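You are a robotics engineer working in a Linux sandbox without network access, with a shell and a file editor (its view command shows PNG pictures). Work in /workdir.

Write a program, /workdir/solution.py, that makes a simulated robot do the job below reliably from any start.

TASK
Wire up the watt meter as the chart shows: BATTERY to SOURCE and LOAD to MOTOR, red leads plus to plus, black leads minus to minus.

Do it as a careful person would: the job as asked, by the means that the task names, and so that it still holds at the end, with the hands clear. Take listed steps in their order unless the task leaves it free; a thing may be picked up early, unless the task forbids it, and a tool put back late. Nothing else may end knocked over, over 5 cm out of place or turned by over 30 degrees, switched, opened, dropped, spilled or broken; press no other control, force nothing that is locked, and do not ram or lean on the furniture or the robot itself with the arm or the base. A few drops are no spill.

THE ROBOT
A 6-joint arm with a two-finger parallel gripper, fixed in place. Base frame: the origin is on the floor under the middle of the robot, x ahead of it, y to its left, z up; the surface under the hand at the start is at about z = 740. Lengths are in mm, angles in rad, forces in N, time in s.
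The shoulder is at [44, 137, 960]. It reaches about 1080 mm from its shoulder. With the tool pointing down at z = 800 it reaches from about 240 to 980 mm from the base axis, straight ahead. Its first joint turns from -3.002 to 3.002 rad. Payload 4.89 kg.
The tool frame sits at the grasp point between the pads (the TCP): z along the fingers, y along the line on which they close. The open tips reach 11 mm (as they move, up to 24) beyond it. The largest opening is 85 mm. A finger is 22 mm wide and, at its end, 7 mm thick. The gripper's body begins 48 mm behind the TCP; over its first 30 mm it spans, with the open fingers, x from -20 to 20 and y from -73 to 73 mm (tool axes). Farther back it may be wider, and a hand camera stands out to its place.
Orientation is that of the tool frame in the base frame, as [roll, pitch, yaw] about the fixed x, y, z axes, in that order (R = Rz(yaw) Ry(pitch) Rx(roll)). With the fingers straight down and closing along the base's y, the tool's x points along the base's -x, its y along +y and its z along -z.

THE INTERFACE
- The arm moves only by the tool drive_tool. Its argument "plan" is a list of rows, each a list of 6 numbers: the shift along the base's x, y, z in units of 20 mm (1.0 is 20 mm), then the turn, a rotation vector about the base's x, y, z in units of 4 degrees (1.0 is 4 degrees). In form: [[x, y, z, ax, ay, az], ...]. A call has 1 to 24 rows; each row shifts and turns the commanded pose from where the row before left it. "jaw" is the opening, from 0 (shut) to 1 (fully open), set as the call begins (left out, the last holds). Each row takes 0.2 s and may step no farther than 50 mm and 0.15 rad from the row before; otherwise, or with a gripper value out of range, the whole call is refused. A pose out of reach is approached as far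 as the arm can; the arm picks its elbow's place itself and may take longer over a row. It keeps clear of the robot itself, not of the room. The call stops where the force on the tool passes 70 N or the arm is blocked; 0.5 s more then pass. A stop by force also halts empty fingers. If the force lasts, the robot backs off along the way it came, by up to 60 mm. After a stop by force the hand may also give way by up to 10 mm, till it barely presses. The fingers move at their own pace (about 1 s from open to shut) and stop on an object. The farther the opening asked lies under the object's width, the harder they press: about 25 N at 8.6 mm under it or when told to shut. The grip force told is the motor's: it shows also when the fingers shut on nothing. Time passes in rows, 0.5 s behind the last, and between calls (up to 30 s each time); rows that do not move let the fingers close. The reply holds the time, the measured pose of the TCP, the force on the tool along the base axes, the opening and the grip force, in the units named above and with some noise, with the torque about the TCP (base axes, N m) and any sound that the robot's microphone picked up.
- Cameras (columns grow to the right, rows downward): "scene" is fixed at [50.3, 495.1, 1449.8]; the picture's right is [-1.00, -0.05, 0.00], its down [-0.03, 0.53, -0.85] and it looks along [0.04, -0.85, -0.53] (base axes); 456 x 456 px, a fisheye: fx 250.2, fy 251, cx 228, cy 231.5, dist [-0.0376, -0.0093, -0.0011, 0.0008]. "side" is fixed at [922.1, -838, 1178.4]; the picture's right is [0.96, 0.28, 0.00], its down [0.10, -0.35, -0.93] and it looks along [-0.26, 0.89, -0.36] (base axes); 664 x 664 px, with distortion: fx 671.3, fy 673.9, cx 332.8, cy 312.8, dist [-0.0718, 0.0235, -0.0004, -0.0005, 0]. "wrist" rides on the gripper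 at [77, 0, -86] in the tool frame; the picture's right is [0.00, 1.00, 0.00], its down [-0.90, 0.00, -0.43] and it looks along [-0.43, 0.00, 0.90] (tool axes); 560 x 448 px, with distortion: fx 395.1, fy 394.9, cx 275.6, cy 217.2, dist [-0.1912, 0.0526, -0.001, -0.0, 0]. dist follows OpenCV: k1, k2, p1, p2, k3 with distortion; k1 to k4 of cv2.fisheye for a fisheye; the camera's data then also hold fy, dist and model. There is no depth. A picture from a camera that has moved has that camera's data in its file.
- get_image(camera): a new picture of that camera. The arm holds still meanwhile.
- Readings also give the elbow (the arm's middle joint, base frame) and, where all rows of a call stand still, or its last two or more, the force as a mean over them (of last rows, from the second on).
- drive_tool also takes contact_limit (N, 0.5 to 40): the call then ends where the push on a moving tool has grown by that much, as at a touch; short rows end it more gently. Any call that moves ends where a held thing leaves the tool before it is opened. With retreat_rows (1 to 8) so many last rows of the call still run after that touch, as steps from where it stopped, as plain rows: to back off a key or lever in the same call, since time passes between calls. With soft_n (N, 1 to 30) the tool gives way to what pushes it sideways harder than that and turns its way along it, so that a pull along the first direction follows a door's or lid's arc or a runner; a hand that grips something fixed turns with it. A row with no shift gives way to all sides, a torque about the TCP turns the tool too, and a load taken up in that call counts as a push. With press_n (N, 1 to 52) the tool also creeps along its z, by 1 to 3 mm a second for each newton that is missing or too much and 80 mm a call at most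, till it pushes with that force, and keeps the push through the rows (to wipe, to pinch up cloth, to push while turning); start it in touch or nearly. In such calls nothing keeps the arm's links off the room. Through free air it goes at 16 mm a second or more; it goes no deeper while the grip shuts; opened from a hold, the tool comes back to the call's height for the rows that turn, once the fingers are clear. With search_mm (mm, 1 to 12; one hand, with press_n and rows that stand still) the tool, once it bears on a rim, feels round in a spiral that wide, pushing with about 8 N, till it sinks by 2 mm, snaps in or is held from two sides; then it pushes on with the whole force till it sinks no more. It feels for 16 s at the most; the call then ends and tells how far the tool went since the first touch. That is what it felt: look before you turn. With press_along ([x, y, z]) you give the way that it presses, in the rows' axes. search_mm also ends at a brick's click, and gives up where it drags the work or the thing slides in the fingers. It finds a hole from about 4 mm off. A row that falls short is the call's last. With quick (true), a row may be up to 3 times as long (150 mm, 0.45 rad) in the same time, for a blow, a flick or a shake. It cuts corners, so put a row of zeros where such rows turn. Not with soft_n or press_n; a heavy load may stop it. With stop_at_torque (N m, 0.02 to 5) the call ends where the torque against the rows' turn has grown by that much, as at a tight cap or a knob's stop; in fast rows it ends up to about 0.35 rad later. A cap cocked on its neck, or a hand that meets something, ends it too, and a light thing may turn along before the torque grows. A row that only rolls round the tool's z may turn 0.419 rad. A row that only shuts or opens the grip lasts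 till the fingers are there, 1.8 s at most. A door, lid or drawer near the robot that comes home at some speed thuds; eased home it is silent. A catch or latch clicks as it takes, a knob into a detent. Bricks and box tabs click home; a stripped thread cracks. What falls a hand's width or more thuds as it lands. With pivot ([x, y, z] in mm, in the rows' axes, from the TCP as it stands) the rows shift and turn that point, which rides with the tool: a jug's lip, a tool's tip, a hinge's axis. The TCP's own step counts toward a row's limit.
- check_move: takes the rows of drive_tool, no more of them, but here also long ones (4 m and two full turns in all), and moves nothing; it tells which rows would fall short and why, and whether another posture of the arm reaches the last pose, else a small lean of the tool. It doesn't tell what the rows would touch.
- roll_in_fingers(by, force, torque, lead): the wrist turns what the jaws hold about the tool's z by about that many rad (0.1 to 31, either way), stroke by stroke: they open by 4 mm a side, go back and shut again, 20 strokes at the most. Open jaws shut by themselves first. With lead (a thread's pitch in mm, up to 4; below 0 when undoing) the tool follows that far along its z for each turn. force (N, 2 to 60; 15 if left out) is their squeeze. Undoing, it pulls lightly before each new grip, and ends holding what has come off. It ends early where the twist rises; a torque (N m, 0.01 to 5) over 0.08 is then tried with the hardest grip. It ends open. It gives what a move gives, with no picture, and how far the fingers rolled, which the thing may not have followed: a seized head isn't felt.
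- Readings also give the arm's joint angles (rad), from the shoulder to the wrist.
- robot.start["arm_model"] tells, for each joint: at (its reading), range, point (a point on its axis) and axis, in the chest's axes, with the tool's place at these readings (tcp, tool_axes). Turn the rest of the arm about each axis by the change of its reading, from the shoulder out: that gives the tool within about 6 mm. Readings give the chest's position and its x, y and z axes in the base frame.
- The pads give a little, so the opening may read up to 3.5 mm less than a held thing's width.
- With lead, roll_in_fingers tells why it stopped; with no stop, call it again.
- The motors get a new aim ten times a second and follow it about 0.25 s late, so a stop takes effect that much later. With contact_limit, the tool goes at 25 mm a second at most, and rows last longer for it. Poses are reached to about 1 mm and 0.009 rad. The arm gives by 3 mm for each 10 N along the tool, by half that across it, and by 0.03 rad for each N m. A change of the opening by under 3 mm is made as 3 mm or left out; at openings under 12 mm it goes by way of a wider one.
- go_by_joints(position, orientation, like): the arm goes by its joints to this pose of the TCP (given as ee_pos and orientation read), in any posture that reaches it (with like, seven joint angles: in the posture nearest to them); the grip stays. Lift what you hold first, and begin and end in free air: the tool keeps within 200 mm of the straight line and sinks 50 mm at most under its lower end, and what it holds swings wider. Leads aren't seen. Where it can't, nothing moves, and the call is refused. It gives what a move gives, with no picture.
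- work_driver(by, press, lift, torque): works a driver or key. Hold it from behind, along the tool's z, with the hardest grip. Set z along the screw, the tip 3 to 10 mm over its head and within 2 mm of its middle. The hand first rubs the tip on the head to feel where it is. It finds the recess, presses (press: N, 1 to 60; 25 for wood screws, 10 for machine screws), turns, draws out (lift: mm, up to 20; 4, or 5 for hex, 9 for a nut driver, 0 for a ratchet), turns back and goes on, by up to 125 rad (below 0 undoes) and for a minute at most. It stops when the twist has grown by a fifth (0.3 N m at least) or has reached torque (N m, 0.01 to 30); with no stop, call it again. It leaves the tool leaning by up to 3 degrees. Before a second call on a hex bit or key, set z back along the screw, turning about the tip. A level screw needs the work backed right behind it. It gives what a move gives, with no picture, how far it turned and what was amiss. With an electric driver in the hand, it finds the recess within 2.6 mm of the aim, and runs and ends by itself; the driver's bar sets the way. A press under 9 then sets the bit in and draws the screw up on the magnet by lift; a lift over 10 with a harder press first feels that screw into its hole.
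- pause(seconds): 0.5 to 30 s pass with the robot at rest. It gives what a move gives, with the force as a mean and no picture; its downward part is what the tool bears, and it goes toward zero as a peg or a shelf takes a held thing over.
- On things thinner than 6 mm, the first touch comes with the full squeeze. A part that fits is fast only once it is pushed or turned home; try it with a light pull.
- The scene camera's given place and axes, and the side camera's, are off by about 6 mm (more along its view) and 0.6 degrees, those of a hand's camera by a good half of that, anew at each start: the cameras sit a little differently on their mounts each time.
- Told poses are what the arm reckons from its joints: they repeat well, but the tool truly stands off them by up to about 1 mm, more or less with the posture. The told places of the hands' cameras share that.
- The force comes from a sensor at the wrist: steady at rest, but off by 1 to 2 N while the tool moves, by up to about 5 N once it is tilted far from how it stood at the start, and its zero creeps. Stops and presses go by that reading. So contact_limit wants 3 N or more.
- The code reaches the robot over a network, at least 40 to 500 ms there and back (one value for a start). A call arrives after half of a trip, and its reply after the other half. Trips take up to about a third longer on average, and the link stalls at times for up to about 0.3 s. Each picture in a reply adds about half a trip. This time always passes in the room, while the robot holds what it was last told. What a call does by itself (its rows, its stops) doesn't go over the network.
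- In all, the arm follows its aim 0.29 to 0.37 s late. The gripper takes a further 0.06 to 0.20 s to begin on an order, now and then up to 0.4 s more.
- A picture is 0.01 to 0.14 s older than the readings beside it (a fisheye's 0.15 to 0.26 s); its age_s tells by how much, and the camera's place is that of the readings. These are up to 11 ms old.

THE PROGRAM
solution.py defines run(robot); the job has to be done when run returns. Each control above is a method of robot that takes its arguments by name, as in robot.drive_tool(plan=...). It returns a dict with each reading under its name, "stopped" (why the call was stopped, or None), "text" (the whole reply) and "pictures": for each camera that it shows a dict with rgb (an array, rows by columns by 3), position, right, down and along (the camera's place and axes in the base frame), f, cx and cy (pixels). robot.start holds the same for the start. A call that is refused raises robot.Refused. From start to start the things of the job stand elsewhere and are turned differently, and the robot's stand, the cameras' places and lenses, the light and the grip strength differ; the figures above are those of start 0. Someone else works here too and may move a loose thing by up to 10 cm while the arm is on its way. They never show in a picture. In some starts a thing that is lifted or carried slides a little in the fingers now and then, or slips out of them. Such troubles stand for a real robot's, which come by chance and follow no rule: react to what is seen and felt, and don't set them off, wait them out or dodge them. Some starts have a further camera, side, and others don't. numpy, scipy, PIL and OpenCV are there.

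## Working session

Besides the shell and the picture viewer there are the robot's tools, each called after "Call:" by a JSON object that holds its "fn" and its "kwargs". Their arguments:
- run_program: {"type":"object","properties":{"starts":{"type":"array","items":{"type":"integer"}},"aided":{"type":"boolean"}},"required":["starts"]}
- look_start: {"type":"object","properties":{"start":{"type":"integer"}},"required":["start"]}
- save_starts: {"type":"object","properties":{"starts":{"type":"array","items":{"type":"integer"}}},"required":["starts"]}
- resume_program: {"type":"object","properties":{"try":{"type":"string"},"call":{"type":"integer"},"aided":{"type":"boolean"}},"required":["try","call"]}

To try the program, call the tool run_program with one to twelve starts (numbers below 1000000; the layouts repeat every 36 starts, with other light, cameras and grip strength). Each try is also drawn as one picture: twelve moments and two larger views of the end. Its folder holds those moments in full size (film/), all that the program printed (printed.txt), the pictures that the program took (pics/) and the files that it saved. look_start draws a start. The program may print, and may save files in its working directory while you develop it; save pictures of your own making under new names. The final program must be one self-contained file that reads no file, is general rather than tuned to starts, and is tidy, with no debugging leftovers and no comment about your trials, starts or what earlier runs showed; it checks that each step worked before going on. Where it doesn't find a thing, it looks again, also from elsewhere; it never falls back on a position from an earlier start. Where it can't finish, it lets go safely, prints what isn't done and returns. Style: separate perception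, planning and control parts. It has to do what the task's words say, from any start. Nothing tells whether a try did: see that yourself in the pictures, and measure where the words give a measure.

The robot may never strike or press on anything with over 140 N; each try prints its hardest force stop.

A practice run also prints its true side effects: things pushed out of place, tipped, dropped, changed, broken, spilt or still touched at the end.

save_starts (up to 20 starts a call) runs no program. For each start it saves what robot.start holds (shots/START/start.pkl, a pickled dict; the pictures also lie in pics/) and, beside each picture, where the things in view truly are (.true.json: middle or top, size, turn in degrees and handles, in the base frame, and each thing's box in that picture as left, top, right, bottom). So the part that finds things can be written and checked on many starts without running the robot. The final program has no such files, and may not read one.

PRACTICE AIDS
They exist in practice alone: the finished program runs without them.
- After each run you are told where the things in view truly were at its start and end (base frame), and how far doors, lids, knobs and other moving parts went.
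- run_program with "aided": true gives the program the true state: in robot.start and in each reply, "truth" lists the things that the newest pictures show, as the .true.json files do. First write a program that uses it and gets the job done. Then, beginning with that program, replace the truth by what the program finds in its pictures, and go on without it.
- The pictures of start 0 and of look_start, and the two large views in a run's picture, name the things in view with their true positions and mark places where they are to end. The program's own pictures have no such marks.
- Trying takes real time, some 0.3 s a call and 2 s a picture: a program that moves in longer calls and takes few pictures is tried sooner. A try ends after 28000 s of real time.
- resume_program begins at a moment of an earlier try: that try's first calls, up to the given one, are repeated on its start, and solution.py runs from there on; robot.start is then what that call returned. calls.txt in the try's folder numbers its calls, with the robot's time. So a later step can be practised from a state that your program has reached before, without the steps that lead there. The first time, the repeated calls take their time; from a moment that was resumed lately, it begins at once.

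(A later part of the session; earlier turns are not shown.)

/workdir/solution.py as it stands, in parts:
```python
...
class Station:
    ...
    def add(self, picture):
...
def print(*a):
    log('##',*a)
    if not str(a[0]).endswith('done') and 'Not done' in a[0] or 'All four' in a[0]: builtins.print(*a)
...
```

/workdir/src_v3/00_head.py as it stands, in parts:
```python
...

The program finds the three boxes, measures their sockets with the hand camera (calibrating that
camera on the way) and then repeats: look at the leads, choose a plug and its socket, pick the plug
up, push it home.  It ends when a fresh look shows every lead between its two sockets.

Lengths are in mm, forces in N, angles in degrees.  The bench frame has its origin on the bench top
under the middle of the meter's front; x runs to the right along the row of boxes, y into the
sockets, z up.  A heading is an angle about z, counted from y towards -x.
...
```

```bash
cd /workdir && cat src/30_plugs.py src/35_cables.py
```

```text
# ======================================================================================
# Perception: plugs
# ======================================================================================

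def plug_radius(along):
    return np.interp(along, *zip(*PLUG_PROFILE))


def outline_marks():
    """Marks on a plug's outline: distance from the tip, to the side, towards the rim; outward normal."""
    marks = [(0.3, 0, 0, -1, 0)] * 2
    for side in (-1, 1):
        marks += [(along, side * plug_radius(along), 0, 0, side)
                  for along in (3, 5, 7, 9, 19, 24, 29, 34, 39, 42, 49, 53)]
        marks += [(along, side * plug_radius(along), 0, 0.55, side * 0.84) for along in (43.8, 44.8, 45.8)]
        marks += [(PIN, side * 4, 3.8, -1, 0)] * 2
    return np.array(marks, float)


OUTLINE = outline_marks()
ON_PIN = OUTLINE[:, 0] < PIN


@dataclass(eq=False)
class Plug:
    """A plug's state is its grip's middle, its heading and its pitch; or many states, row by row."""
    colour: str
    state: np.ndarray
    socket: str = None
    cable: np.ndarray = None      # points along its half of the cable
    partner: "Plug" = None

    @classmethod
    def pointing(cls, colour, tip, axis, socket=None):
        return cls(colour, np.r_[tip - MIDDLE * axis, angles_of(axis)], socket)

    @property
    def middle(self):
        return self.state[..., :3]

    @property
    def axis(self):
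        return direction(self.state[..., 3], self.state[..., 4])

    @property
    def tip(self):
        return self.at(0)

    def at(self, along):
        return self.middle + np.multiply.outer(MIDDLE - np.asarray(along), self.axis)

    def place_at(self, along):
        """Point, heading and pitch of the lead this far from the pin's tip, on the plug or on its cable."""
        if along <= PLUG_LENGTH:
            return self.at(along), *self.state[3:]
        index = round((along - PLUG_LENGTH) / (CABLE_LENGTH / 2) * (len(self.cable) - 1))
        heading, _ = angles_of(unit(self.cable[index - 1] - self.cable[index + 1]))
        return np.r_[self.cable[index, :2], max(PLUG_RADIUS, self.cable[index, 2] - 10)], heading, 0.0

    def seen_from(self, pose):
        """The same plug in the frame of this pose."""
        return Plug.pointing(self.colour, pose.inverse @ self.tip, self.axis @ pose.R)

    def varied(self, changes):
        """Shifted to the side, ahead and up, then turned in heading and pitch."""
        shifts = changes[:, :3] @ turn(Z, self.state[3]).T
        return Plug(self.colour, self.state + np.c_[shifts, changes[:, 3:]], self.socket)

    def match(self, views, band):
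        """Contrast across the outline of the body and of the pin, 1 at best, for rows of states."""
        middle, axis = self.middle[:, None], self.axis[:, None]
        along, across, rim, back, out = OUTLINE.T[..., None]
        shade = "even_red" if self.socket and self.colour == "red" else self.colour
        contrast, count = 0, 0
        for view in views:
            ray = unit(middle - view.pose.p)
            side = unit(np.cross(axis, ray))
            rim_side = np.cross(axis, side) * np.sign((axis * ray).sum(-1, keepdims=True))
            edge = middle + (MIDDLE - along) * axis + across * side + rim * rim_side
            normal = out * side - back * axis
            inward = np.minimum(band, plug_radius(along))
            pixels = view.project(np.stack([edge - inward * normal, edge + band * normal]))
            shown = pixel_values(view.unhidden, pixels[1]) > 0.5
            if self.colour == "black":
                shown &= ON_PIN | (pixel_values(view.colours.near_red, pixels).max(0) < 0.3)
            inside, outside = np.where(ON_PIN, pixel_values(view.colours.gold, pixels),
                                       pixel_values(view.colours[shade], pixels))
            contrast, count = contrast + shown * (inside - outside), count + shown
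        body = OUTLINE[:, 0] > 27 if self.socket else ~ON_PIN
        return [contrast[:, part].sum(1) / (count[:, part].sum(1) + 1) for part in (body, ON_PIN)]

    def quality(self, views):
        return np.ravel(Plug(self.colour, self.state[None], self.socket).match(views, 2.0))

    def fitted(self, views, leeway=(15, 15, 15, 40, 30), sizes=(3, 3, 2, 2, 1, 1, 1, 0.5, 0.5, 0.25, 0.25)):
        """The state near this one that fits the views best; leeway weighs each kind of change."""
        steps = grid(*[(0, -1, 1)] * 5).reshape(-1, 5) * (1, 1, 1, 2.5, 2.5)
        change = np.zeros(5)
        for size in sizes:
            changes = change + size * steps
            body, pin = self.varied(changes).match(views, max(size, 1.0))
            reluctance = 0.03 * ((changes / leeway) ** 2).sum(1)
            change = changes[np.argmax(body + (0 if self.socket else 0.6 * pin) - reluctance)]
        return Plug(self.colour, self.varied(change[None]).state[0], self.socket)

    def stub(self):
        """The plug with just the beginning of its cable."""
        return replace(self, cable=self.cable[:4])

    def overlaps(self, other):
        return np.linalg.norm(self.at([8, 25]) - other.at([8, 25]), axis=1).min() < 7


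def is_outside_boxes(points):
    low, high = np.moveaxis(BOXES, 1, 0)[..., :2]
    return ~np.all((points[..., None, :2] > low + 2) & (points[..., None, :2] < high), -1).any(-1)


def plug_guesses(view, colour):
    """Plugs that seem to lie on the bench in this view: a thick stroke with gold at its end."""
    spots = grid(range(-420, 420, 3), range(-400, 50, 3), [PLUG_RADIUS]).reshape(-1, 3)
    disc = cv2.getStructuringElement(cv2.MORPH_ELLIPSE, (7, 7))
    thick = np.minimum(cv2.erode(view.colours.red + view.colours.black, disc), cv2.dilate(view.colours[colour], disc))
    spots = spots[is_outside_boxes(spots + 7 * Y) & (view.sample(thick, spots) > 0.5)]
    states = np.c_[spots, np.zeros((len(spots), 2))][:, None] + np.arange(-180, 180, 8)[:, None] * np.eye(5)[3]
    states = states[view.sample(view.colours.gold, Plug(colour, states).at(7)) > 0.3]
    body, pin = Plug(colour, states).match([view], 2.5)
    score, guesses = np.minimum(body, 2.5 * pin) + body + pin, []
    for index in np.argsort(-score)[:np.sum((body > 0.3) & (pin > 0.1))]:
        guess = Plug(colour, states[index])
        if not any(guess.overlaps(other) for other in guesses):
            guesses.append(guess)
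    return guesses


def find_loose_plugs(views, colour, known):
    """The plugs of this colour that lie about where no known plug is, the clearest first."""
    found = []
    for guess in itertools.chain.from_iterable(plug_guesses(view, colour) for view in views):
        if not any(guess.overlaps(plug) for _, plug in found):
            plug = guess.fitted(views)
            body, pin = plug.quality(views)
            if body > 0.25 and pin > 0.15 and body + pin / 2 > 0.6 and is_outside_boxes(plug.tip):
                found.append((body + pin, plug))
    plugs = []
    for _, plug in sorted(found, key=lambda entry: -entry[0]):
        taken = any(np.linalg.norm(plug.middle - other.middle) < 9 for other in known)
        if not taken and not any(plug.overlaps(other) for other in plugs):
            plugs.append(plug)
    return plugs


# ======================================================================================
# Perception: cables
# ======================================================================================

def stroke_at(views, colour, points):
    """How clearly the views that show the points have a thin line there."""
    total, count = 0.05, 0.25
    for view in views:
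        pixels = view.project(points)
        shown = pixel_values(view.unhidden, pixels)
        total, count = total + shown * pixel_values(view.colours.strokes[colour], pixels), count + shown
    return total / count


def trace_cable(views, plug, steps=16, beam=150):
    """The half of the cable that leaves this plug, by a beam search for a smooth line in space."""
    bends = grid(range(-32, 33, 4), range(-14, 15, 7)).reshape(-1, 2)
    step = CABLE_LENGTH / 2 / steps
    paths, angles, scores = plug.at([PLUG_LENGTH])[None], angles_of(-plug.axis)[None], np.zeros(1)
    for _ in range(steps):
        parent = np.repeat(np.arange(len(paths)), len(bends))
        bend = np.tile(bends, (len(paths), 1))
        start, angles = paths[parent, -1], angles[parent] + bend
        end = start + step * direction(*angles.T)
        angles[end[:, 2] < CABLE_RADIUS, 1] = 0
        end[:, 2] = np.maximum(end[:, 2], CABLE_RADIUS)
        scores = (scores[parent] + stroke_at(views, plug.colour, np.stack([(start + end) / 2, end])).mean(0)
                  - ((bend / (45, 40)) ** 2).sum(1) - end[:, 2] / 400)
        order = np.argsort(-scores)[:8 * beam]
        cells = np.c_[end[order] / (1.5, 1.5, 3), angles[order, 0] / 10].round()
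        keep = order[np.sort(np.unique(cells, axis=0, return_index=True)[1])[:beam]]
        paths, angles, scores = np.hstack([paths[parent[keep]], end[keep, None]]), angles[keep], scores[keep]
    return paths[0]


def pair_up(plugs, joined):
    """Makes partners of those plugs of one colour whose half cables meet or whose sockets are known as joined."""
    def gap(pair):
        one, other = (plug.cable for plug in pair)
        seen = np.linalg.norm(one[-1] - other[-1]) + 15 * (1 + unit(one[-1] - one[-3]) @ unit(other[-1] - other[-3]))
        return min(seen, 30) if {plug.socket for plug in pair} in joined else seen

    pairs = sorted(itertools.combinations(plugs, 2), key=gap)
    if pairs and gap(pairs[0]) < 42:
        rest = [pair for pair in pairs if not set(pair) & set(pairs[0])]
        for one, other in pairs[:1] + rest[:1]:
            one.partner, other.partner = other, one


def find_seated_plug(views, name, socket):
    """The plug that sticks in this socket, if there is one."""
    guess = Plug.pointing(colour_of(name), socket + (PIN - 2) * Y, Y, name)
    plug = guess.fitted(views, leeway=(1, 40, 1, 4, 4))
    return plug if plug.quality(views)[0] > 0.35 else None


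def is_believable(views, plug):
    """A poor match counts only if a cable leaves it and it doesn't seem sunk into the bench."""
    body, pin = plug.quality(views)
    has_cable = stroke_at(views, plug.colour, plug.cable).mean() > 0.35
    return plug.socket or min(body, pin) > 0.5 or (has_cable and (body + pin > 1 or plug.middle[2] > 3.2))


def find_leads(views, sockets, joined):
    """All plugs in view, seated or loose, each with its half cable and its partner."""
    everything = []
    for colour in COLOURS:
        plugs = [find_seated_plug(views, name, sockets[name]) for name in SOCKETS if colour_of(name) == colour]
        plugs = [plug for plug in plugs if plug] + find_loose_plugs(views, colour, everything)
        for plug in plugs:
            plug.cable = trace_cable(views, plug)
        plugs = [plug for plug in plugs if is_believable(views, plug)][:4]
        pair_up(plugs, joined)
        everything += plugs
    return everything
```

```bash
cd /workdir && cat src/40_plan.py src/50_arm.py
```

```text
# ======================================================================================
# Planning: grasps
# ======================================================================================

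TILT = 10.0          # keeps the knuckles off the boxes
GRIP_DEPTH = 20.0    # a held plug's axis crosses the tool's z this far beyond the TCP
HOVER = 65.0         # how far above a grasp the hand comes in and leaves
ROLLS = (0, 8, 16, 24)    # leaning towards the robot lengthens its reach
HAND_BODY = [((-22, -55, -80), (22, 55, -32)), ((-42, -42, -220), (42, 42, -80)), ((40, -35, -125), (105, 35, -62))]


@dataclass
class Balls:
    """Things in the way, as centres and radii."""
    centres: np.ndarray
    radii: np.ndarray

    @classmethod
    def filling(cls, boxes):
        cells = [grid(*(np.linspace(low, high, int(high - low) // 8 + 1) for low, high in zip(*box))) for box in boxes]
        return cls(np.vstack([points.reshape(-1, 3) for points in cells]), np.zeros(1))

    @classmethod
    def along_leads(cls, plugs):
        along = np.arange(2, PLUG_LENGTH, 3)
        centres, radii = [[0, 0, -1e3]], [0]
        for plug in plugs:
            cable = np.vstack([plug.cable, (plug.cable[1:] + plug.cable[:-1]) / 2])
            centres += [*plug.at(along), *cable]
            radii += [*plug_radius(along), *[CABLE_RADIUS] * len(cable)]
        return cls(np.array(centres, float), np.array(radii, float))

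    def cover(self, plug, length=47):
        """Whether one of them lies on or hangs over the plug's axis, up to this far from its tip."""
        offsets = self.centres[:, None] - plug.at(np.arange(2, length, 4))
        return bool(np.any((np.linalg.norm(offsets[..., :2], axis=2) < 5) & (offsets[..., 2] > 2)))


SOLIDS = Balls.filling(BOXES)


@dataclass(frozen=True)
class Grasp:
    along: float = 33.0      # the middle of the pads, from the pin's tip; beyond the tail it is on the cable
    opening: float = 24.0
    aside: float = 0.0       # the lead's offset from the middle between the open fingers
    roll: float = 0.0

    def pose(self, plug):
        point, heading, pitch = plug.place_at(self.along)
        axes = hand_axes(heading, TILT + pitch, self.roll)
        return Pose(point - axes @ [0, self.aside, GRIP_DEPTH], axes)

    def room(self, plug, balls, shift=0):
        """Least distance between the balls and the hand (with the gap between its fingers) at one or more shifts."""
        fingers = [(low * (1, 0, 1) - high * Y, high) for low, high in hand_boxes(self.opening) if low[1] > 0]
        local = self.pose(plug).inverse @ (balls.centres - shift)
        beyond = np.array([np.maximum(low - local, local - high) for low, high in np.array(fingers + HAND_BODY)])
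        return (np.linalg.norm(np.maximum(beyond, 0), axis=-1) + np.minimum(beyond.max(-1), 0) - balls.radii).min()

    def cost(self, plug, leads, shift=0):
        if self.room(plug, SOLIDS, shift) < 2:
            return np.inf
        oddness = np.interp(self.along, (2, 30, 33, 37, 75, 155), (6, 1, 0, 1.3, 2.8, 8)) + abs(self.aside) / 3
        return oddness + (24 - self.opening) / 3 + self.roll / 8 + 3 * max(0, 3 - self.room(plug, leads, shift))


LOOSE_GRASPS = [Grasp(along, opening, aside)
                for along in (33, 30, 37) for opening, aside in ((24, 0), (24, 3), (24, -3), (18, 0))]
SEATED_GRASPS = [Grasp(opening=20, roll=roll) for roll in ROLLS]
CABLE_GRASPS = [Grasp(along, 20) for along in (75, 90, 110, 135, 155)]
PIN_GRASPS = [Grasp(2, 20)]


def aiming_pose(held, tip, roll):
    """The tool's pose that puts the tip of a held plug (tool frame) there, pointing into the boxes.

    One picture tells the plug's pitch only roughly, so a small one is left as it is.  The pose errs
    towards a raised tip, since a plug that points down jams in its socket.
    """
    _, pitch = angles_of(hand_axes(0, TILT) @ held.axis)
    sure_pitch = pitch - np.clip(pitch, -0.7, 3.3)
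    axes = hand_axes(0, TILT + np.clip(0.7 - sure_pitch, -5, 15), roll)
    return Pose(tip - axes @ held.tip, axes)


# ======================================================================================
# Planning: what to do next
# ======================================================================================

OTHER_END = {one: other for pair in CHART for one, other in (pair, pair[::-1])}
HOME_DEPTH = 13.3    # a pin that is seen to stick in less deep hasn't snapped in


@dataclass
class Step:
    """Grasps a lead and draws it by shift; then takes its plug to the socket, if one is given."""
    plug: Plug
    grasp: Grasp
    shift: np.ndarray
    socket: str
    cost: float

    def poses(self):
        """Above the grasp, the grasp itself, and where the drawing ends."""
        pose = self.grasp.pose(self.plug)
        return pose @ Pose(-HOVER * Z), pose, pose.shifted(self.shift)

    def likeness(self, other):
        """How much of a repetition this step would be after the other."""
        if self.socket != other.socket or not self.plug.overlaps(other.plug):
            return 0
        return 1 + (self.grasp == other.grasp) + (np.linalg.norm(self.shift - other.shift) < 30)


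def is_home(plug):
    return plug.socket is not None and plug.tip[1] > HOME_DEPTH


def open_connections(plugs):
    """The connections of the chart that aren't made."""
    made = {(plug.socket, plug.partner.socket) for plug in plugs
            if plug.partner and is_home(plug) and is_home(plug.partner)}
    return [pair for pair in CHART if pair not in made]


def socket_for(plug, plugs):
    """Where a plug belongs, or None while that can't be told."""
    partner = plug.partner
    taken = {other.socket for other in plugs if other is not plug}
    if partner is None:
        return plug.socket
    if partner.socket:
        return None if OTHER_END[partner.socket] in taken else OTHER_END[partner.socket]
    if plug.socket and OTHER_END[plug.socket] not in taken:
        return plug.socket
    pairs = [pair for pair in CHART if colour_of(pair[0]) == plug.colour and not taken & set(pair)]
    if not pairs:
        return None
    others = [other.middle[0] for other in plugs if other.colour == plug.colour and other not in (plug, partner)]
    left_lead = (plug.middle[0] + partner.middle[0]) / 2 < (np.mean(others) if others else 0)
    left_end = np.cross(plug.axis + partner.axis, plug.middle - partner.middle)[2] > 0
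    return pairs[0 if left_lead else -1][0 if left_end else 1]


def order_cost(plug, socket, plugs):
    """Finish a lead before the next is begun, and so that no loose plug ends up under a lead's arch."""
    if plug.partner.socket:
        return -8
    here, there = SOCKETS[socket], SOCKETS[OTHER_END[socket]]
    sweep = np.radians(range(0, 181, 10))
    arch = np.c_[(here + there) / 2 + (here - there) / 2 * np.cos(sweep), -45 - 80 * np.sin(sweep)]
    buried = sum(np.linalg.norm(arch - other.middle[:2], axis=1).min() < 25
                 for other in plugs if not other.socket and other not in (plug, plug.partner))
    enclosed = next(name for name, x in SOCKETS.items() if min(here, there) < x < max(here, there))
    outer_end = abs(SOCKETS[enclosed] - here) < abs(SOCKETS[enclosed] - there)
    beside_arch = any(other.socket == enclosed for other in plugs)
    return 2 * buried + outer_end * (25 if beside_arch else 2) + abs(plug.state[3]) / 40 - plug.middle[1] / 40


def has_slack(plug, grasp, shift):
    """Whether the cable lets the grasped point go that far from a seated other end."""
    if not (plug.partner and plug.partner.socket):
        return True
    point, heading, _ = plug.place_at(grasp.along)
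    span = point + shift - 20 * direction(heading) - plug.partner.at(PLUG_LENGTH + 20)
    return np.linalg.norm(span) + 50 < CABLE_LENGTH + PLUG_LENGTH - grasp.along


def landing_cost(plug, shift, neighbours, leads):
    """How poorly a plug would lie after being dragged by shift."""
    moved = Plug(plug.colour, plug.state + np.r_[shift, 0, 0])
    if abs(moved.middle[0]) > 235 or moved.middle[1] < BENCH_FRONT + 70 or Grasp().room(moved, SOLIDS) < 5:
        return np.inf
    way = plug.middle + np.outer(np.linspace(0.2, 1, 5), shift)
    bumps = sum(np.linalg.norm(way - other.middle, axis=1).min() < 15 for other in neighbours)
    overhang = max(0, BENCH_FRONT + 15 - plug.cable[:, 1].min() - shift[1] / 2)
    cost = 6 * bumps + overhang / 10 + 4 * leads.cover(moved, 100) + 0.6 * max(0, 15 - Grasp().room(moved, leads))
    if plug.partner and plug.partner.socket:    # the cable should run in a wide bow towards the other socket
        here, there = SOCKETS[plug.partner.socket], SOCKETS[OTHER_END[plug.partner.socket]]
        cost += max(0, 80 - np.sign(there - here) * (moved.middle[0] - here)) / 4
    return cost


def drag_steps(plug, plugs, cost):
    """Ways to pull a plug into the open, backwards by its cable or forwards by its pin."""
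    neighbours = [other for other in plugs if other is not plug]
    leads = Balls.along_leads(neighbours)
    staying = Balls.along_leads([other.stub() if other is plug.partner else other for other in neighbours])
    for sense, grasps in ((-1, CABLE_GRASPS), (1, PIN_GRASPS)):
        efforts = {grasp: grasp.cost(plug, leads) for grasp in grasps}
        for angle, length in itertools.product(range(-90, 91, 30), (35, 55, 80, 110)):
            shift = sense * length * direction(plug.state[3] + angle)
            outcome = length / 40 + (angle / 70) ** 2 + landing_cost(plug, shift, neighbours, staying)
            way = np.linspace(0.25 * shift, shift, length // 12)[:, None]
            for grasp, effort in efforts.items():
                if outcome + effort < 100 and has_slack(plug, grasp, shift) and grasp.room(plug, SOLIDS, shift) > 2:
                    brushing = 2 * max(0, 3 - grasp.room(plug, staying, way))
                    yield Step(plug, grasp, shift, None, cost + effort + outcome + brushing)


def clearing_steps(plug, plugs, cost):
    """Drags that free a plug.  A plug that rides on it would come along, so that one is better moved."""
    riders = [other for other in plugs if other is not plug and not other.socket
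              and Balls.along_leads([other.stub()]).cover(plug, PLUG_LENGTH + 5)]
    for rider in riders:
        yield from drag_steps(rider, plugs, cost)
    yield from drag_steps(plug, plugs, cost + 10 * len(riders))


def steps_for(plug, plugs):
    socket = socket_for(plug, plugs)
    leads = Balls.along_leads([other for other in plugs if other is not plug])
    if plug.socket:
        if socket and not (socket == plug.socket and is_home(plug)):
            shift, cost = (0 * Y, -10) if socket == plug.socket else (-30 * Y, 40)
            yield from (Step(plug, grasp, shift, socket, cost + grasp.cost(plug, leads)) for grasp in SEATED_GRASPS)
    elif socket:
        cost, covered = order_cost(plug, socket, plugs), leads.cover(plug)
        shift = 3 * Z - 25 * covered * direction(plug.state[3])
        for grasp in LOOSE_GRASPS:
            trouble = covered * (4 + max(0, 3 - grasp.room(plug, leads, shift)))
            yield Step(plug, grasp, shift, socket, cost + trouble + grasp.cost(plug, leads))
        yield from clearing_steps(plug, plugs, cost + 9)
    else:
        yield from clearing_steps(plug, plugs, 50)


def possible_steps(plugs, tried):
    """The ways to go on, the most promising first; what was tried before counts less."""
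    steps = [step for plug in plugs for step in steps_for(plug, plugs)]
    for step in steps:
        step.cost += 5 * sum(step.likeness(earlier) for earlier in tried)
    return sorted((step for step in steps if step.cost < 100), key=lambda step: step.cost)


# ======================================================================================
# Control: the arm
# ======================================================================================

class Arm:
    """Moves the tool and takes pictures; poses and forces are in the frame that is set."""

    def __init__(self, robot):
        self.robot, self.reading, self.frame = robot, robot.start, Pose()
        self.camera = self.pose.inverse @ View(robot.start["pictures"]["wrist"]).pose
        self.snapped = False

    @property
    def pose(self):
        axes = Rotation.from_euler("xyz", self.reading["orientation"]).as_matrix()
        return self.frame.inverse @ Pose(np.array(self.reading["ee_pos"], float), axes)

    @property
    def force(self):
        return np.array(self.reading["force"], float) @ self.frame.R

    @property
    def opening(self):
        return self.reading["grip_width"]

    def picture(self):
        """A picture of the hand camera, with the corners of the fingers that it shows."""
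        fingers = [self.frame @ self.pose @ corners(box) for box in hand_boxes(self.opening)]
        return dict(self.robot.get_image(camera="wrist")["pictures"]["wrist"], fingers=fingers)

    def rows(self, poses, step=40.0, turn_step=0.12):
        rows = []
        for start, end in zip([self.pose, *poses], poses):
            shift, spin = (self.frame @ start).way_to(self.frame @ end)
            count = int(max(np.linalg.norm(shift) / step, np.linalg.norm(spin) / turn_step)) + 1
            rows += [(np.r_[shift / 20, np.degrees(spin) / 4] / count).tolist()] * count
        return rows

    def can_reach(self, *poses, margin=10.0):
        base = self.frame.inverse.p
        farther = [pose.shifted(margin * unit((pose.p - base) * (1, 1, 0))) for pose in poses]
        return not self.robot.check_move(plan=self.rows(farther, 500, 1.0)).get("would fall short")

    def drive(self, rows, **options):
        """Runs the rows; False if something stopped them."""
        for first in range(0, len(rows), 24):
            self.reading = self.robot.drive_tool(plan=rows[first:first + 24], **options)
            self.snapped |= "snap" in str(self.reading.get("heard"))
            if self.reading["stopped"]:
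                return False
        return True

    def go(self, *poses, step=40.0, **options):
        """Goes through the poses in straight lines and comes to rest; True if the last one was reached."""
        if not self.drive(self.rows([*poses, poses[-1]], step), **options):
            return False
        shift, spin = self.pose.way_to(poses[-1])
        return np.linalg.norm(shift) < 8 and np.linalg.norm(spin) < 0.06

    def shift(self, by, step=40.0, **options):
        return self.drive(self.rows([self.pose.shifted(by)], step), **options)

    def swing(self, pivot, rotation):
        """Turns the tool about a point."""
        turned = Pose(pivot + rotation @ (self.pose.p - pivot), rotation @ self.pose.R)
        return self.drive(self.rows([turned], turn_step=0.02))

    def set_jaws(self, opening):
        self.drive([[0.0] * 6], jaw=min(opening / 85, 1.0))

    def looking_from(self, place, heading=0.0, tilt=0.0, roll=0.0):
        axes = hand_axes(heading, tilt, roll)
        return Pose(np.asarray(place, float) - axes @ self.camera.p, axes)

    def looking_at(self, target, distance, heading=0.0, tilt=0.0):
        line_of_sight = hand_axes(heading, tilt) @ self.camera.R @ Z
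        return self.looking_from(target - distance * line_of_sight, heading, tilt)
```

```bash
cd /workdir && cat src/60_job.py; cat dev/build.sh
```

```text
# ======================================================================================
# Control: the job
# ======================================================================================

SEARCH_AZIMUTHS = (0, 35, 70, 35, 0, -35, -70)
SOCKET_LOOKS = ((-110, 330, -15, 10), (-175, 210, 30, 15), (-110, 210, -35, 15), (0, 200, 0, 25),
                (90, 210, 35, 15), (150, 210, -35, 20))            # x looked at, distance, heading, tilt
SURVEY_LOOKS = ((-180, -155, 420, -12, 0), (-45, -155, 420, -12, 3), (90, -155, 420, -12, 10))
FURTHER_LOOKS = ((-200, -290, 360, -12, 0), (-40, -290, 360, -12, 0), (120, -290, 360, -12, 10))
CARRY_HEIGHT, CLEAR_HEIGHT = 60.0, 170.0
STANDOFF = 58.0      # of a held pin from its socket, while it is looked at
GIVE = 0.3           # mm that the arm yields per N
LIGHT_PUSH, FIRM_PUSH = 17.0, 32.0
MOST_STEPS = 32


class Setback(Exception):
    """A step didn't work out; a new look tells how to go on."""


class Stuck(Exception):
    """The hand can't go on without tearing at something."""


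class Job:
    def __init__(self, robot):
        self.robot, self.arm, self.station = robot, Arm(robot), None
        self.open = CHART     # the connections not yet seen to be made
        self.joined = []      # pairs of sockets that were last given or seen with the two ends of one lead
        self.tried = []       # earlier steps
        self.trail = []       # poses that a held plug has come through

    # ---- looking

    def look(self):
        return self.station.view(self.arm.picture())

    def meter_guesses(self):
        for picture in sorted(self.robot.start["pictures"].values(), key=lambda picture: -picture["f"]):
            yield find_meter(View(picture))
        for azimuth in SEARCH_AZIMUTHS:
            self.arm.frame = Pose()
            self.arm.go(Pose(turn(Z, azimuth) @ [560, 0, 1110], hand_axes(azimuth - 90, 10)))
            yield find_meter(View(self.arm.picture()))

    def measure_station(self):
        arm = self.arm
        for guess in filter(lambda place: place is not None, self.meter_guesses()):
            arm.frame = bench_frame(guess)
            arm.go(arm.looking_from([0, -170, 420]))
            view = View(arm.picture())
            place = find_meter(view)
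            place = find_socket_row(view, guess if place is None else place)
            if place is None:
                continue
            self.station = Station(place)
            self.station.add(view.picture)
            for x, distance, heading, tilt in SOCKET_LOOKS:
                arm.frame = self.station.frame
                arm.go(arm.looking_at(x * X + SOCKET_HEIGHT * Z, distance, heading, tilt))
                self.station.add(arm.picture())
            arm.frame = self.station.frame
            if self.station.is_measured():
                return True
        return False

    def survey(self, aside):
        """The plugs, from a row of views; from a second row as well if a lead isn't seen whole."""
        arm, views = self.arm, []
        for looks in (SURVEY_LOOKS, FURTHER_LOOKS):
            for *place, tilt, roll in sorted(looks, reverse=bool(arm.pose.p[0] > -45)):
                arm.go(arm.looking_from(place + aside * X, 0, tilt, roll), jaw=1.0)
                views.append(self.look())
            plugs = find_leads(views, self.station.sockets, self.joined)
            if sum(plug.partner is not None for plug in plugs) == len(SOCKETS):
                break
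        self.joined = [{plug.socket, plug.partner.socket} for plug in plugs
                       if plug.partner and plug.socket and plug.partner.socket]
        self.open = open_connections(plugs)
        return plugs

    def plug_below(self, plug):
        """The plug under the hand, as a close picture shows it."""
        view = self.look()
        if plug.middle[2] < PLUG_RADIUS + 2 and abs(plug.state[4]) < 6:
            plug = Plug(plug.colour, plug.state * (1, 1, 0, 1, 0) + (0, 0, PLUG_RADIUS, 0, 0))
        seen = plug.fitted([view], leeway=(15, 15, 0.3, 40, 1))
        if seen.quality([view])[0] < 0.3 or np.linalg.norm(seen.tip - plug.tip) > 8:
            raise Setback("the plug has moved")
        return seen

    def held_plug(self, expected):
        """The plug in the fingers, in the tool frame, as a new picture shows it."""
        view, pose = self.look(), self.arm.pose
        plug = expected.seen_from(pose.inverse).fitted([view], leeway=(6, 6, 1.5, 4, 20))
        if min(plug.quality([view])) < 0.2:
            raise Setback("the plug isn't seen in the fingers")
        return plug.seen_from(pose)

    # ---- handling

    def travel(self, *poses, **options):
        if not self.arm.go(*poses, **options):
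            raise Setback(self.arm.reading["stopped"] or "a pose is out of reach")

    def holds_plug(self):
        return 8.5 < self.arm.opening < 13.5

    def check_hold(self):
        if not self.holds_plug():
            raise Setback("the fingers don't hold the plug alone")

    def hover(self, step):
        self.travel(step.poses()[0], jaw=step.grasp.opening / 85)

    def take_hold(self, pose):
        arm = self.arm
        self.travel(pose @ Pose(-55 * Z), step=15)
        self.travel(pose @ Pose(-10 * Z), step=5, contact_limit=5)
        arm.go(pose @ Pose(1.5 * Z), step=1.2, contact_limit=3)
        if (pose.inverse @ arm.pose).p[2] < -3:
            raise Setback("something lies under the fingers")
        arm.set_jaws(0)
        arm.snapped = False

    def pick_up(self, step):
        """Returns the plug in the tool frame."""
        self.hover(step)
        plug = step.plug if step.plug.socket else self.plug_below(step.plug)
        self.take_hold(step.grasp.pose(plug))
        self.check_hold()
        held = plug.seen_from(self.arm.pose)
        return Plug.pointing(held.colour, held.tip * (1, 0, 1), unit(held.axis * (1, 0, 1)))

    def carry_to(self, pose):
        self.trail.append(self.arm.pose)
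        self.travel(pose, step=12, contact_limit=8)
        self.check_hold()

    def pull_out(self, shift):
        self.travel(self.arm.pose.shifted(shift), step=2, contact_limit=35)
        self.check_hold()

    def carry(self, held, socket):
        """Brings the held plug in front of the socket; returns the roll with which the arm reaches it."""
        arm = self.arm
        ends = {roll: aiming_pose(held, socket + PIN * Y, roll) for roll in ROLLS}
        roll = next((roll for roll, end in ends.items() if arm.can_reach(end, end @ Pose(-HOVER * Z))), ROLLS[-1])
        middle = arm.pose @ held.middle
        ahead = aiming_pose(held, socket - STANDOFF * Y, roll)
        self.carry_to(arm.pose.shifted([0, min(0, -60 - middle[1]), CARRY_HEIGHT - middle[2]]))
        self.carry_to(ahead.shifted((CARRY_HEIGHT - SOCKET_HEIGHT) * Z))
        self.carry_to(ahead)
        self.trail.append(arm.pose)
        return roll

    def insert(self, held, socket, roll):
        """Sets the pin into the hole; returns the plug as it then sits in the fingers."""
        arm = self.arm
        for rise in (0.8, 3.5, -2, 6):
            held = self.held_plug(held)
            aim = socket + rise * Z
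            self.travel(aiming_pose(held, aim - 7 * Y, roll), step=5, contact_limit=8)
            self.check_hold()
            arm.go(aiming_pose(held, aim + 8 * Y, roll), step=1.2, contact_limit=12)
            self.check_hold()
            if (arm.pose @ held.tip)[1] > 4:
                self.trail.clear()
                return held
            self.travel(aiming_pose(held, socket - STANDOFF * Y, roll), step=12)
        raise Setback("the pin doesn't find the hole")

    def push(self, held, limit):
        """Pushes bit by bit up to the limit; a plug that has snapped in is only pushed to its stop."""
        arm = self.arm
        while -arm.force[1] < (LIGHT_PUSH if arm.snapped else limit) and (arm.pose @ held.tip)[1] < PIN + 3:
            if not (self.holds_plug() and arm.shift(2 * Y, step=1.1)):
                break

    def wiggle(self, socket):
        for axis, angle in ((X, 3), (Z, 2)):
            if self.holds_plug() and not self.arm.snapped:
                for part in (1, -2, 1):
                    self.arm.swing(socket, turn(axis, part * angle))

    def push_home(self, held, socket):
        arm = self.arm
        self.push(held, LIGHT_PUSH)
        for _ in range(2):
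            if not arm.snapped:
                self.wiggle(socket)
                self.push(held, FIRM_PUSH)
        arm.shift(GIVE * min(arm.force[1], 0) * Y)
        if not arm.snapped:
            raise Setback("the plug hasn't snapped in")

    def plug_in(self, step):
        socket = self.station.sockets[step.socket]
        held = self.pick_up(step)
        if step.plug.socket != step.socket:
            if step.plug.socket:
                self.pull_out(step.shift)
            else:
                self.carry_to(self.arm.pose.shifted(step.shift))
            held = self.insert(held, socket, self.carry(held, socket))
            if step.plug.partner.socket:
                self.joined.append({step.socket, step.plug.partner.socket})
        self.push_home(held, socket)

    def drag(self, step):
        arm = self.arm
        self.hover(step)
        self.take_hold(step.grasp.pose(step.plug))
        if not 1 < arm.opening < 6:
            raise Setback("the fingers don't hold the lead alone")
        self.travel(arm.pose.shifted(2 * Z), arm.pose.shifted(step.shift + 2 * Z), step=5, contact_limit=5)

    def let_go(self):
        """Opens the fingers and lifts the hand; a plug that is still in the air is first put back."""
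        arm = self.arm
        if self.trail and arm.opening > 2:
            arm.go(*reversed(self.trail), step=12, contact_limit=8)
        self.trail.clear()
        arm.set_jaws(max(22, arm.opening + 4))
        self.rise()

    def rise(self):
        """Lifts the hand above the leads' reach; a cable that clings to it is given slack till it slips off."""
        arm = self.arm
        for limit in (8, 8, 8, 8, 14, 14, 25, 25):
            arm.go(arm.pose @ Pose(min(0, arm.pose.p[2] - CLEAR_HEIGHT) * Z), step=5, contact_limit=limit)
            if not arm.reading["stopped"]:
                return
            arm.set_jaws(16)
            arm.shift(np.clip(3 * arm.force, -15, 15) * (1, 1, 0), step=5, contact_limit=8)
        raise Stuck("the hand is caught in a lead")

    # ---- the whole

    def next_step(self):
        """Looks, if need be from several places, until a step is found or the job is seen to be done."""
        for aside in (0, 45, -45):
            plugs = self.survey(aside)
            if not self.open:
                return None
            for step in possible_steps(plugs, self.tried):
                if self.arm.can_reach(*step.poses()):
                    return step
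        return None

    def do(self, step):
        name = step.socket or f"dragging a {step.plug.colour} plug clear"
        self.tried.append(step)
        try:
            if step.socket:
                self.plug_in(step)
            else:
                self.drag(step)
            print(f"{name}: done")
        except (Setback, self.robot.Refused) as trouble:
            print(f"{name}: {trouble}")
        finally:
            self.let_go()

    def wire_up(self):
        if not self.measure_station():
            print("The meter and its sockets weren't found.")
            return
        while (step := self.next_step()) and len(self.tried) < MOST_STEPS:
            self.do(step)


def run(robot):
    job = Job(robot)
    try:
        job.wire_up()
    except (Stuck, robot.Refused) as trouble:
        print(f"Stopped: {trouble}")
    for one, other in job.open:
        print(f"Not done: the {colour_of(one)} lead from {one} to {other}.")
    if not job.open:
        print("All four leads are plugged in as the chart shows.")
#!/bin/bash
# build.sh [extra dev files...]: concatenates the parts into solution.py
cd /workdir; cat src/*.py > dev/core.py; cat dev/core.py "$@" > solution.py; python3 -m py_compile solution.py
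```

```bash
cd /workdir && python3 - <<'E'
import re
p='src/00_head.py'; s=open(p).read()
old=s[s.index('The program finds the three boxes'):s.index('Lengths are in mm')]
new='''The program finds the three boxes, measures their sockets with the hand camera (calibrating that
camera on the way) and then repeats: look at the leads, choose a plug and its socket, pick the plug
up, push it home.  A plug that the fingers can't get at is first dragged clear, and one that hasn't
snapped in is pressed again.  It ends when a fresh look shows every lead between its two sockets.

'''
s=s.replace(old,new); open(p,'w').write(s)
p='src/60_job.py'; s=open(p).read()
s=s.replace('''            if (arm.pose @ held.tip)[1] > 4:''','''            if (arm.pose @ held.tip)[1] > ENTERED:''')
s=s.replace('''GIVE = 0.3 ''','''ENTERED = 4.5        # a pin that gets this far past the box's front is in the hole
GIVE = 0.3 ''')
open(p,'w').write(s)
E
dev/build.sh && awk 'length>120' solution.py | wc -l; python3 -m pyflakes solution.py 2>&1 | head; grep -n "open(\|pickle\|truth\|np.load\|imwrite" solution.py; wc solution.py
python3 - <<'E'
import ast,re
src=open('/workdir/solution.py').read()
t=ast.parse(src)
names=set()
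for n in ast.walk(t):
    if isinstance(n,(ast.FunctionDef,ast.ClassDef)): names.add(n.name)
for n in t.body:
    if isinstance(n,ast.Assign):
        for x in ast.walk(n.targets[0]):
            if isinstance(x,ast.Name): names.add(x.id)
    if isinstance(n,(ast.Import,ast.ImportFrom)):
        for a in n.names: names.add(a.asname or a.name)
for n in sorted(names):
    if len(re.findall(r'\b'+n+r'\b',src))<2: print('unused',n)
E
```

```text
0
python3.13: No module named pyflakes
 1184  6410 53911 solution.py
unused __getitem__
unused __matmul__
```

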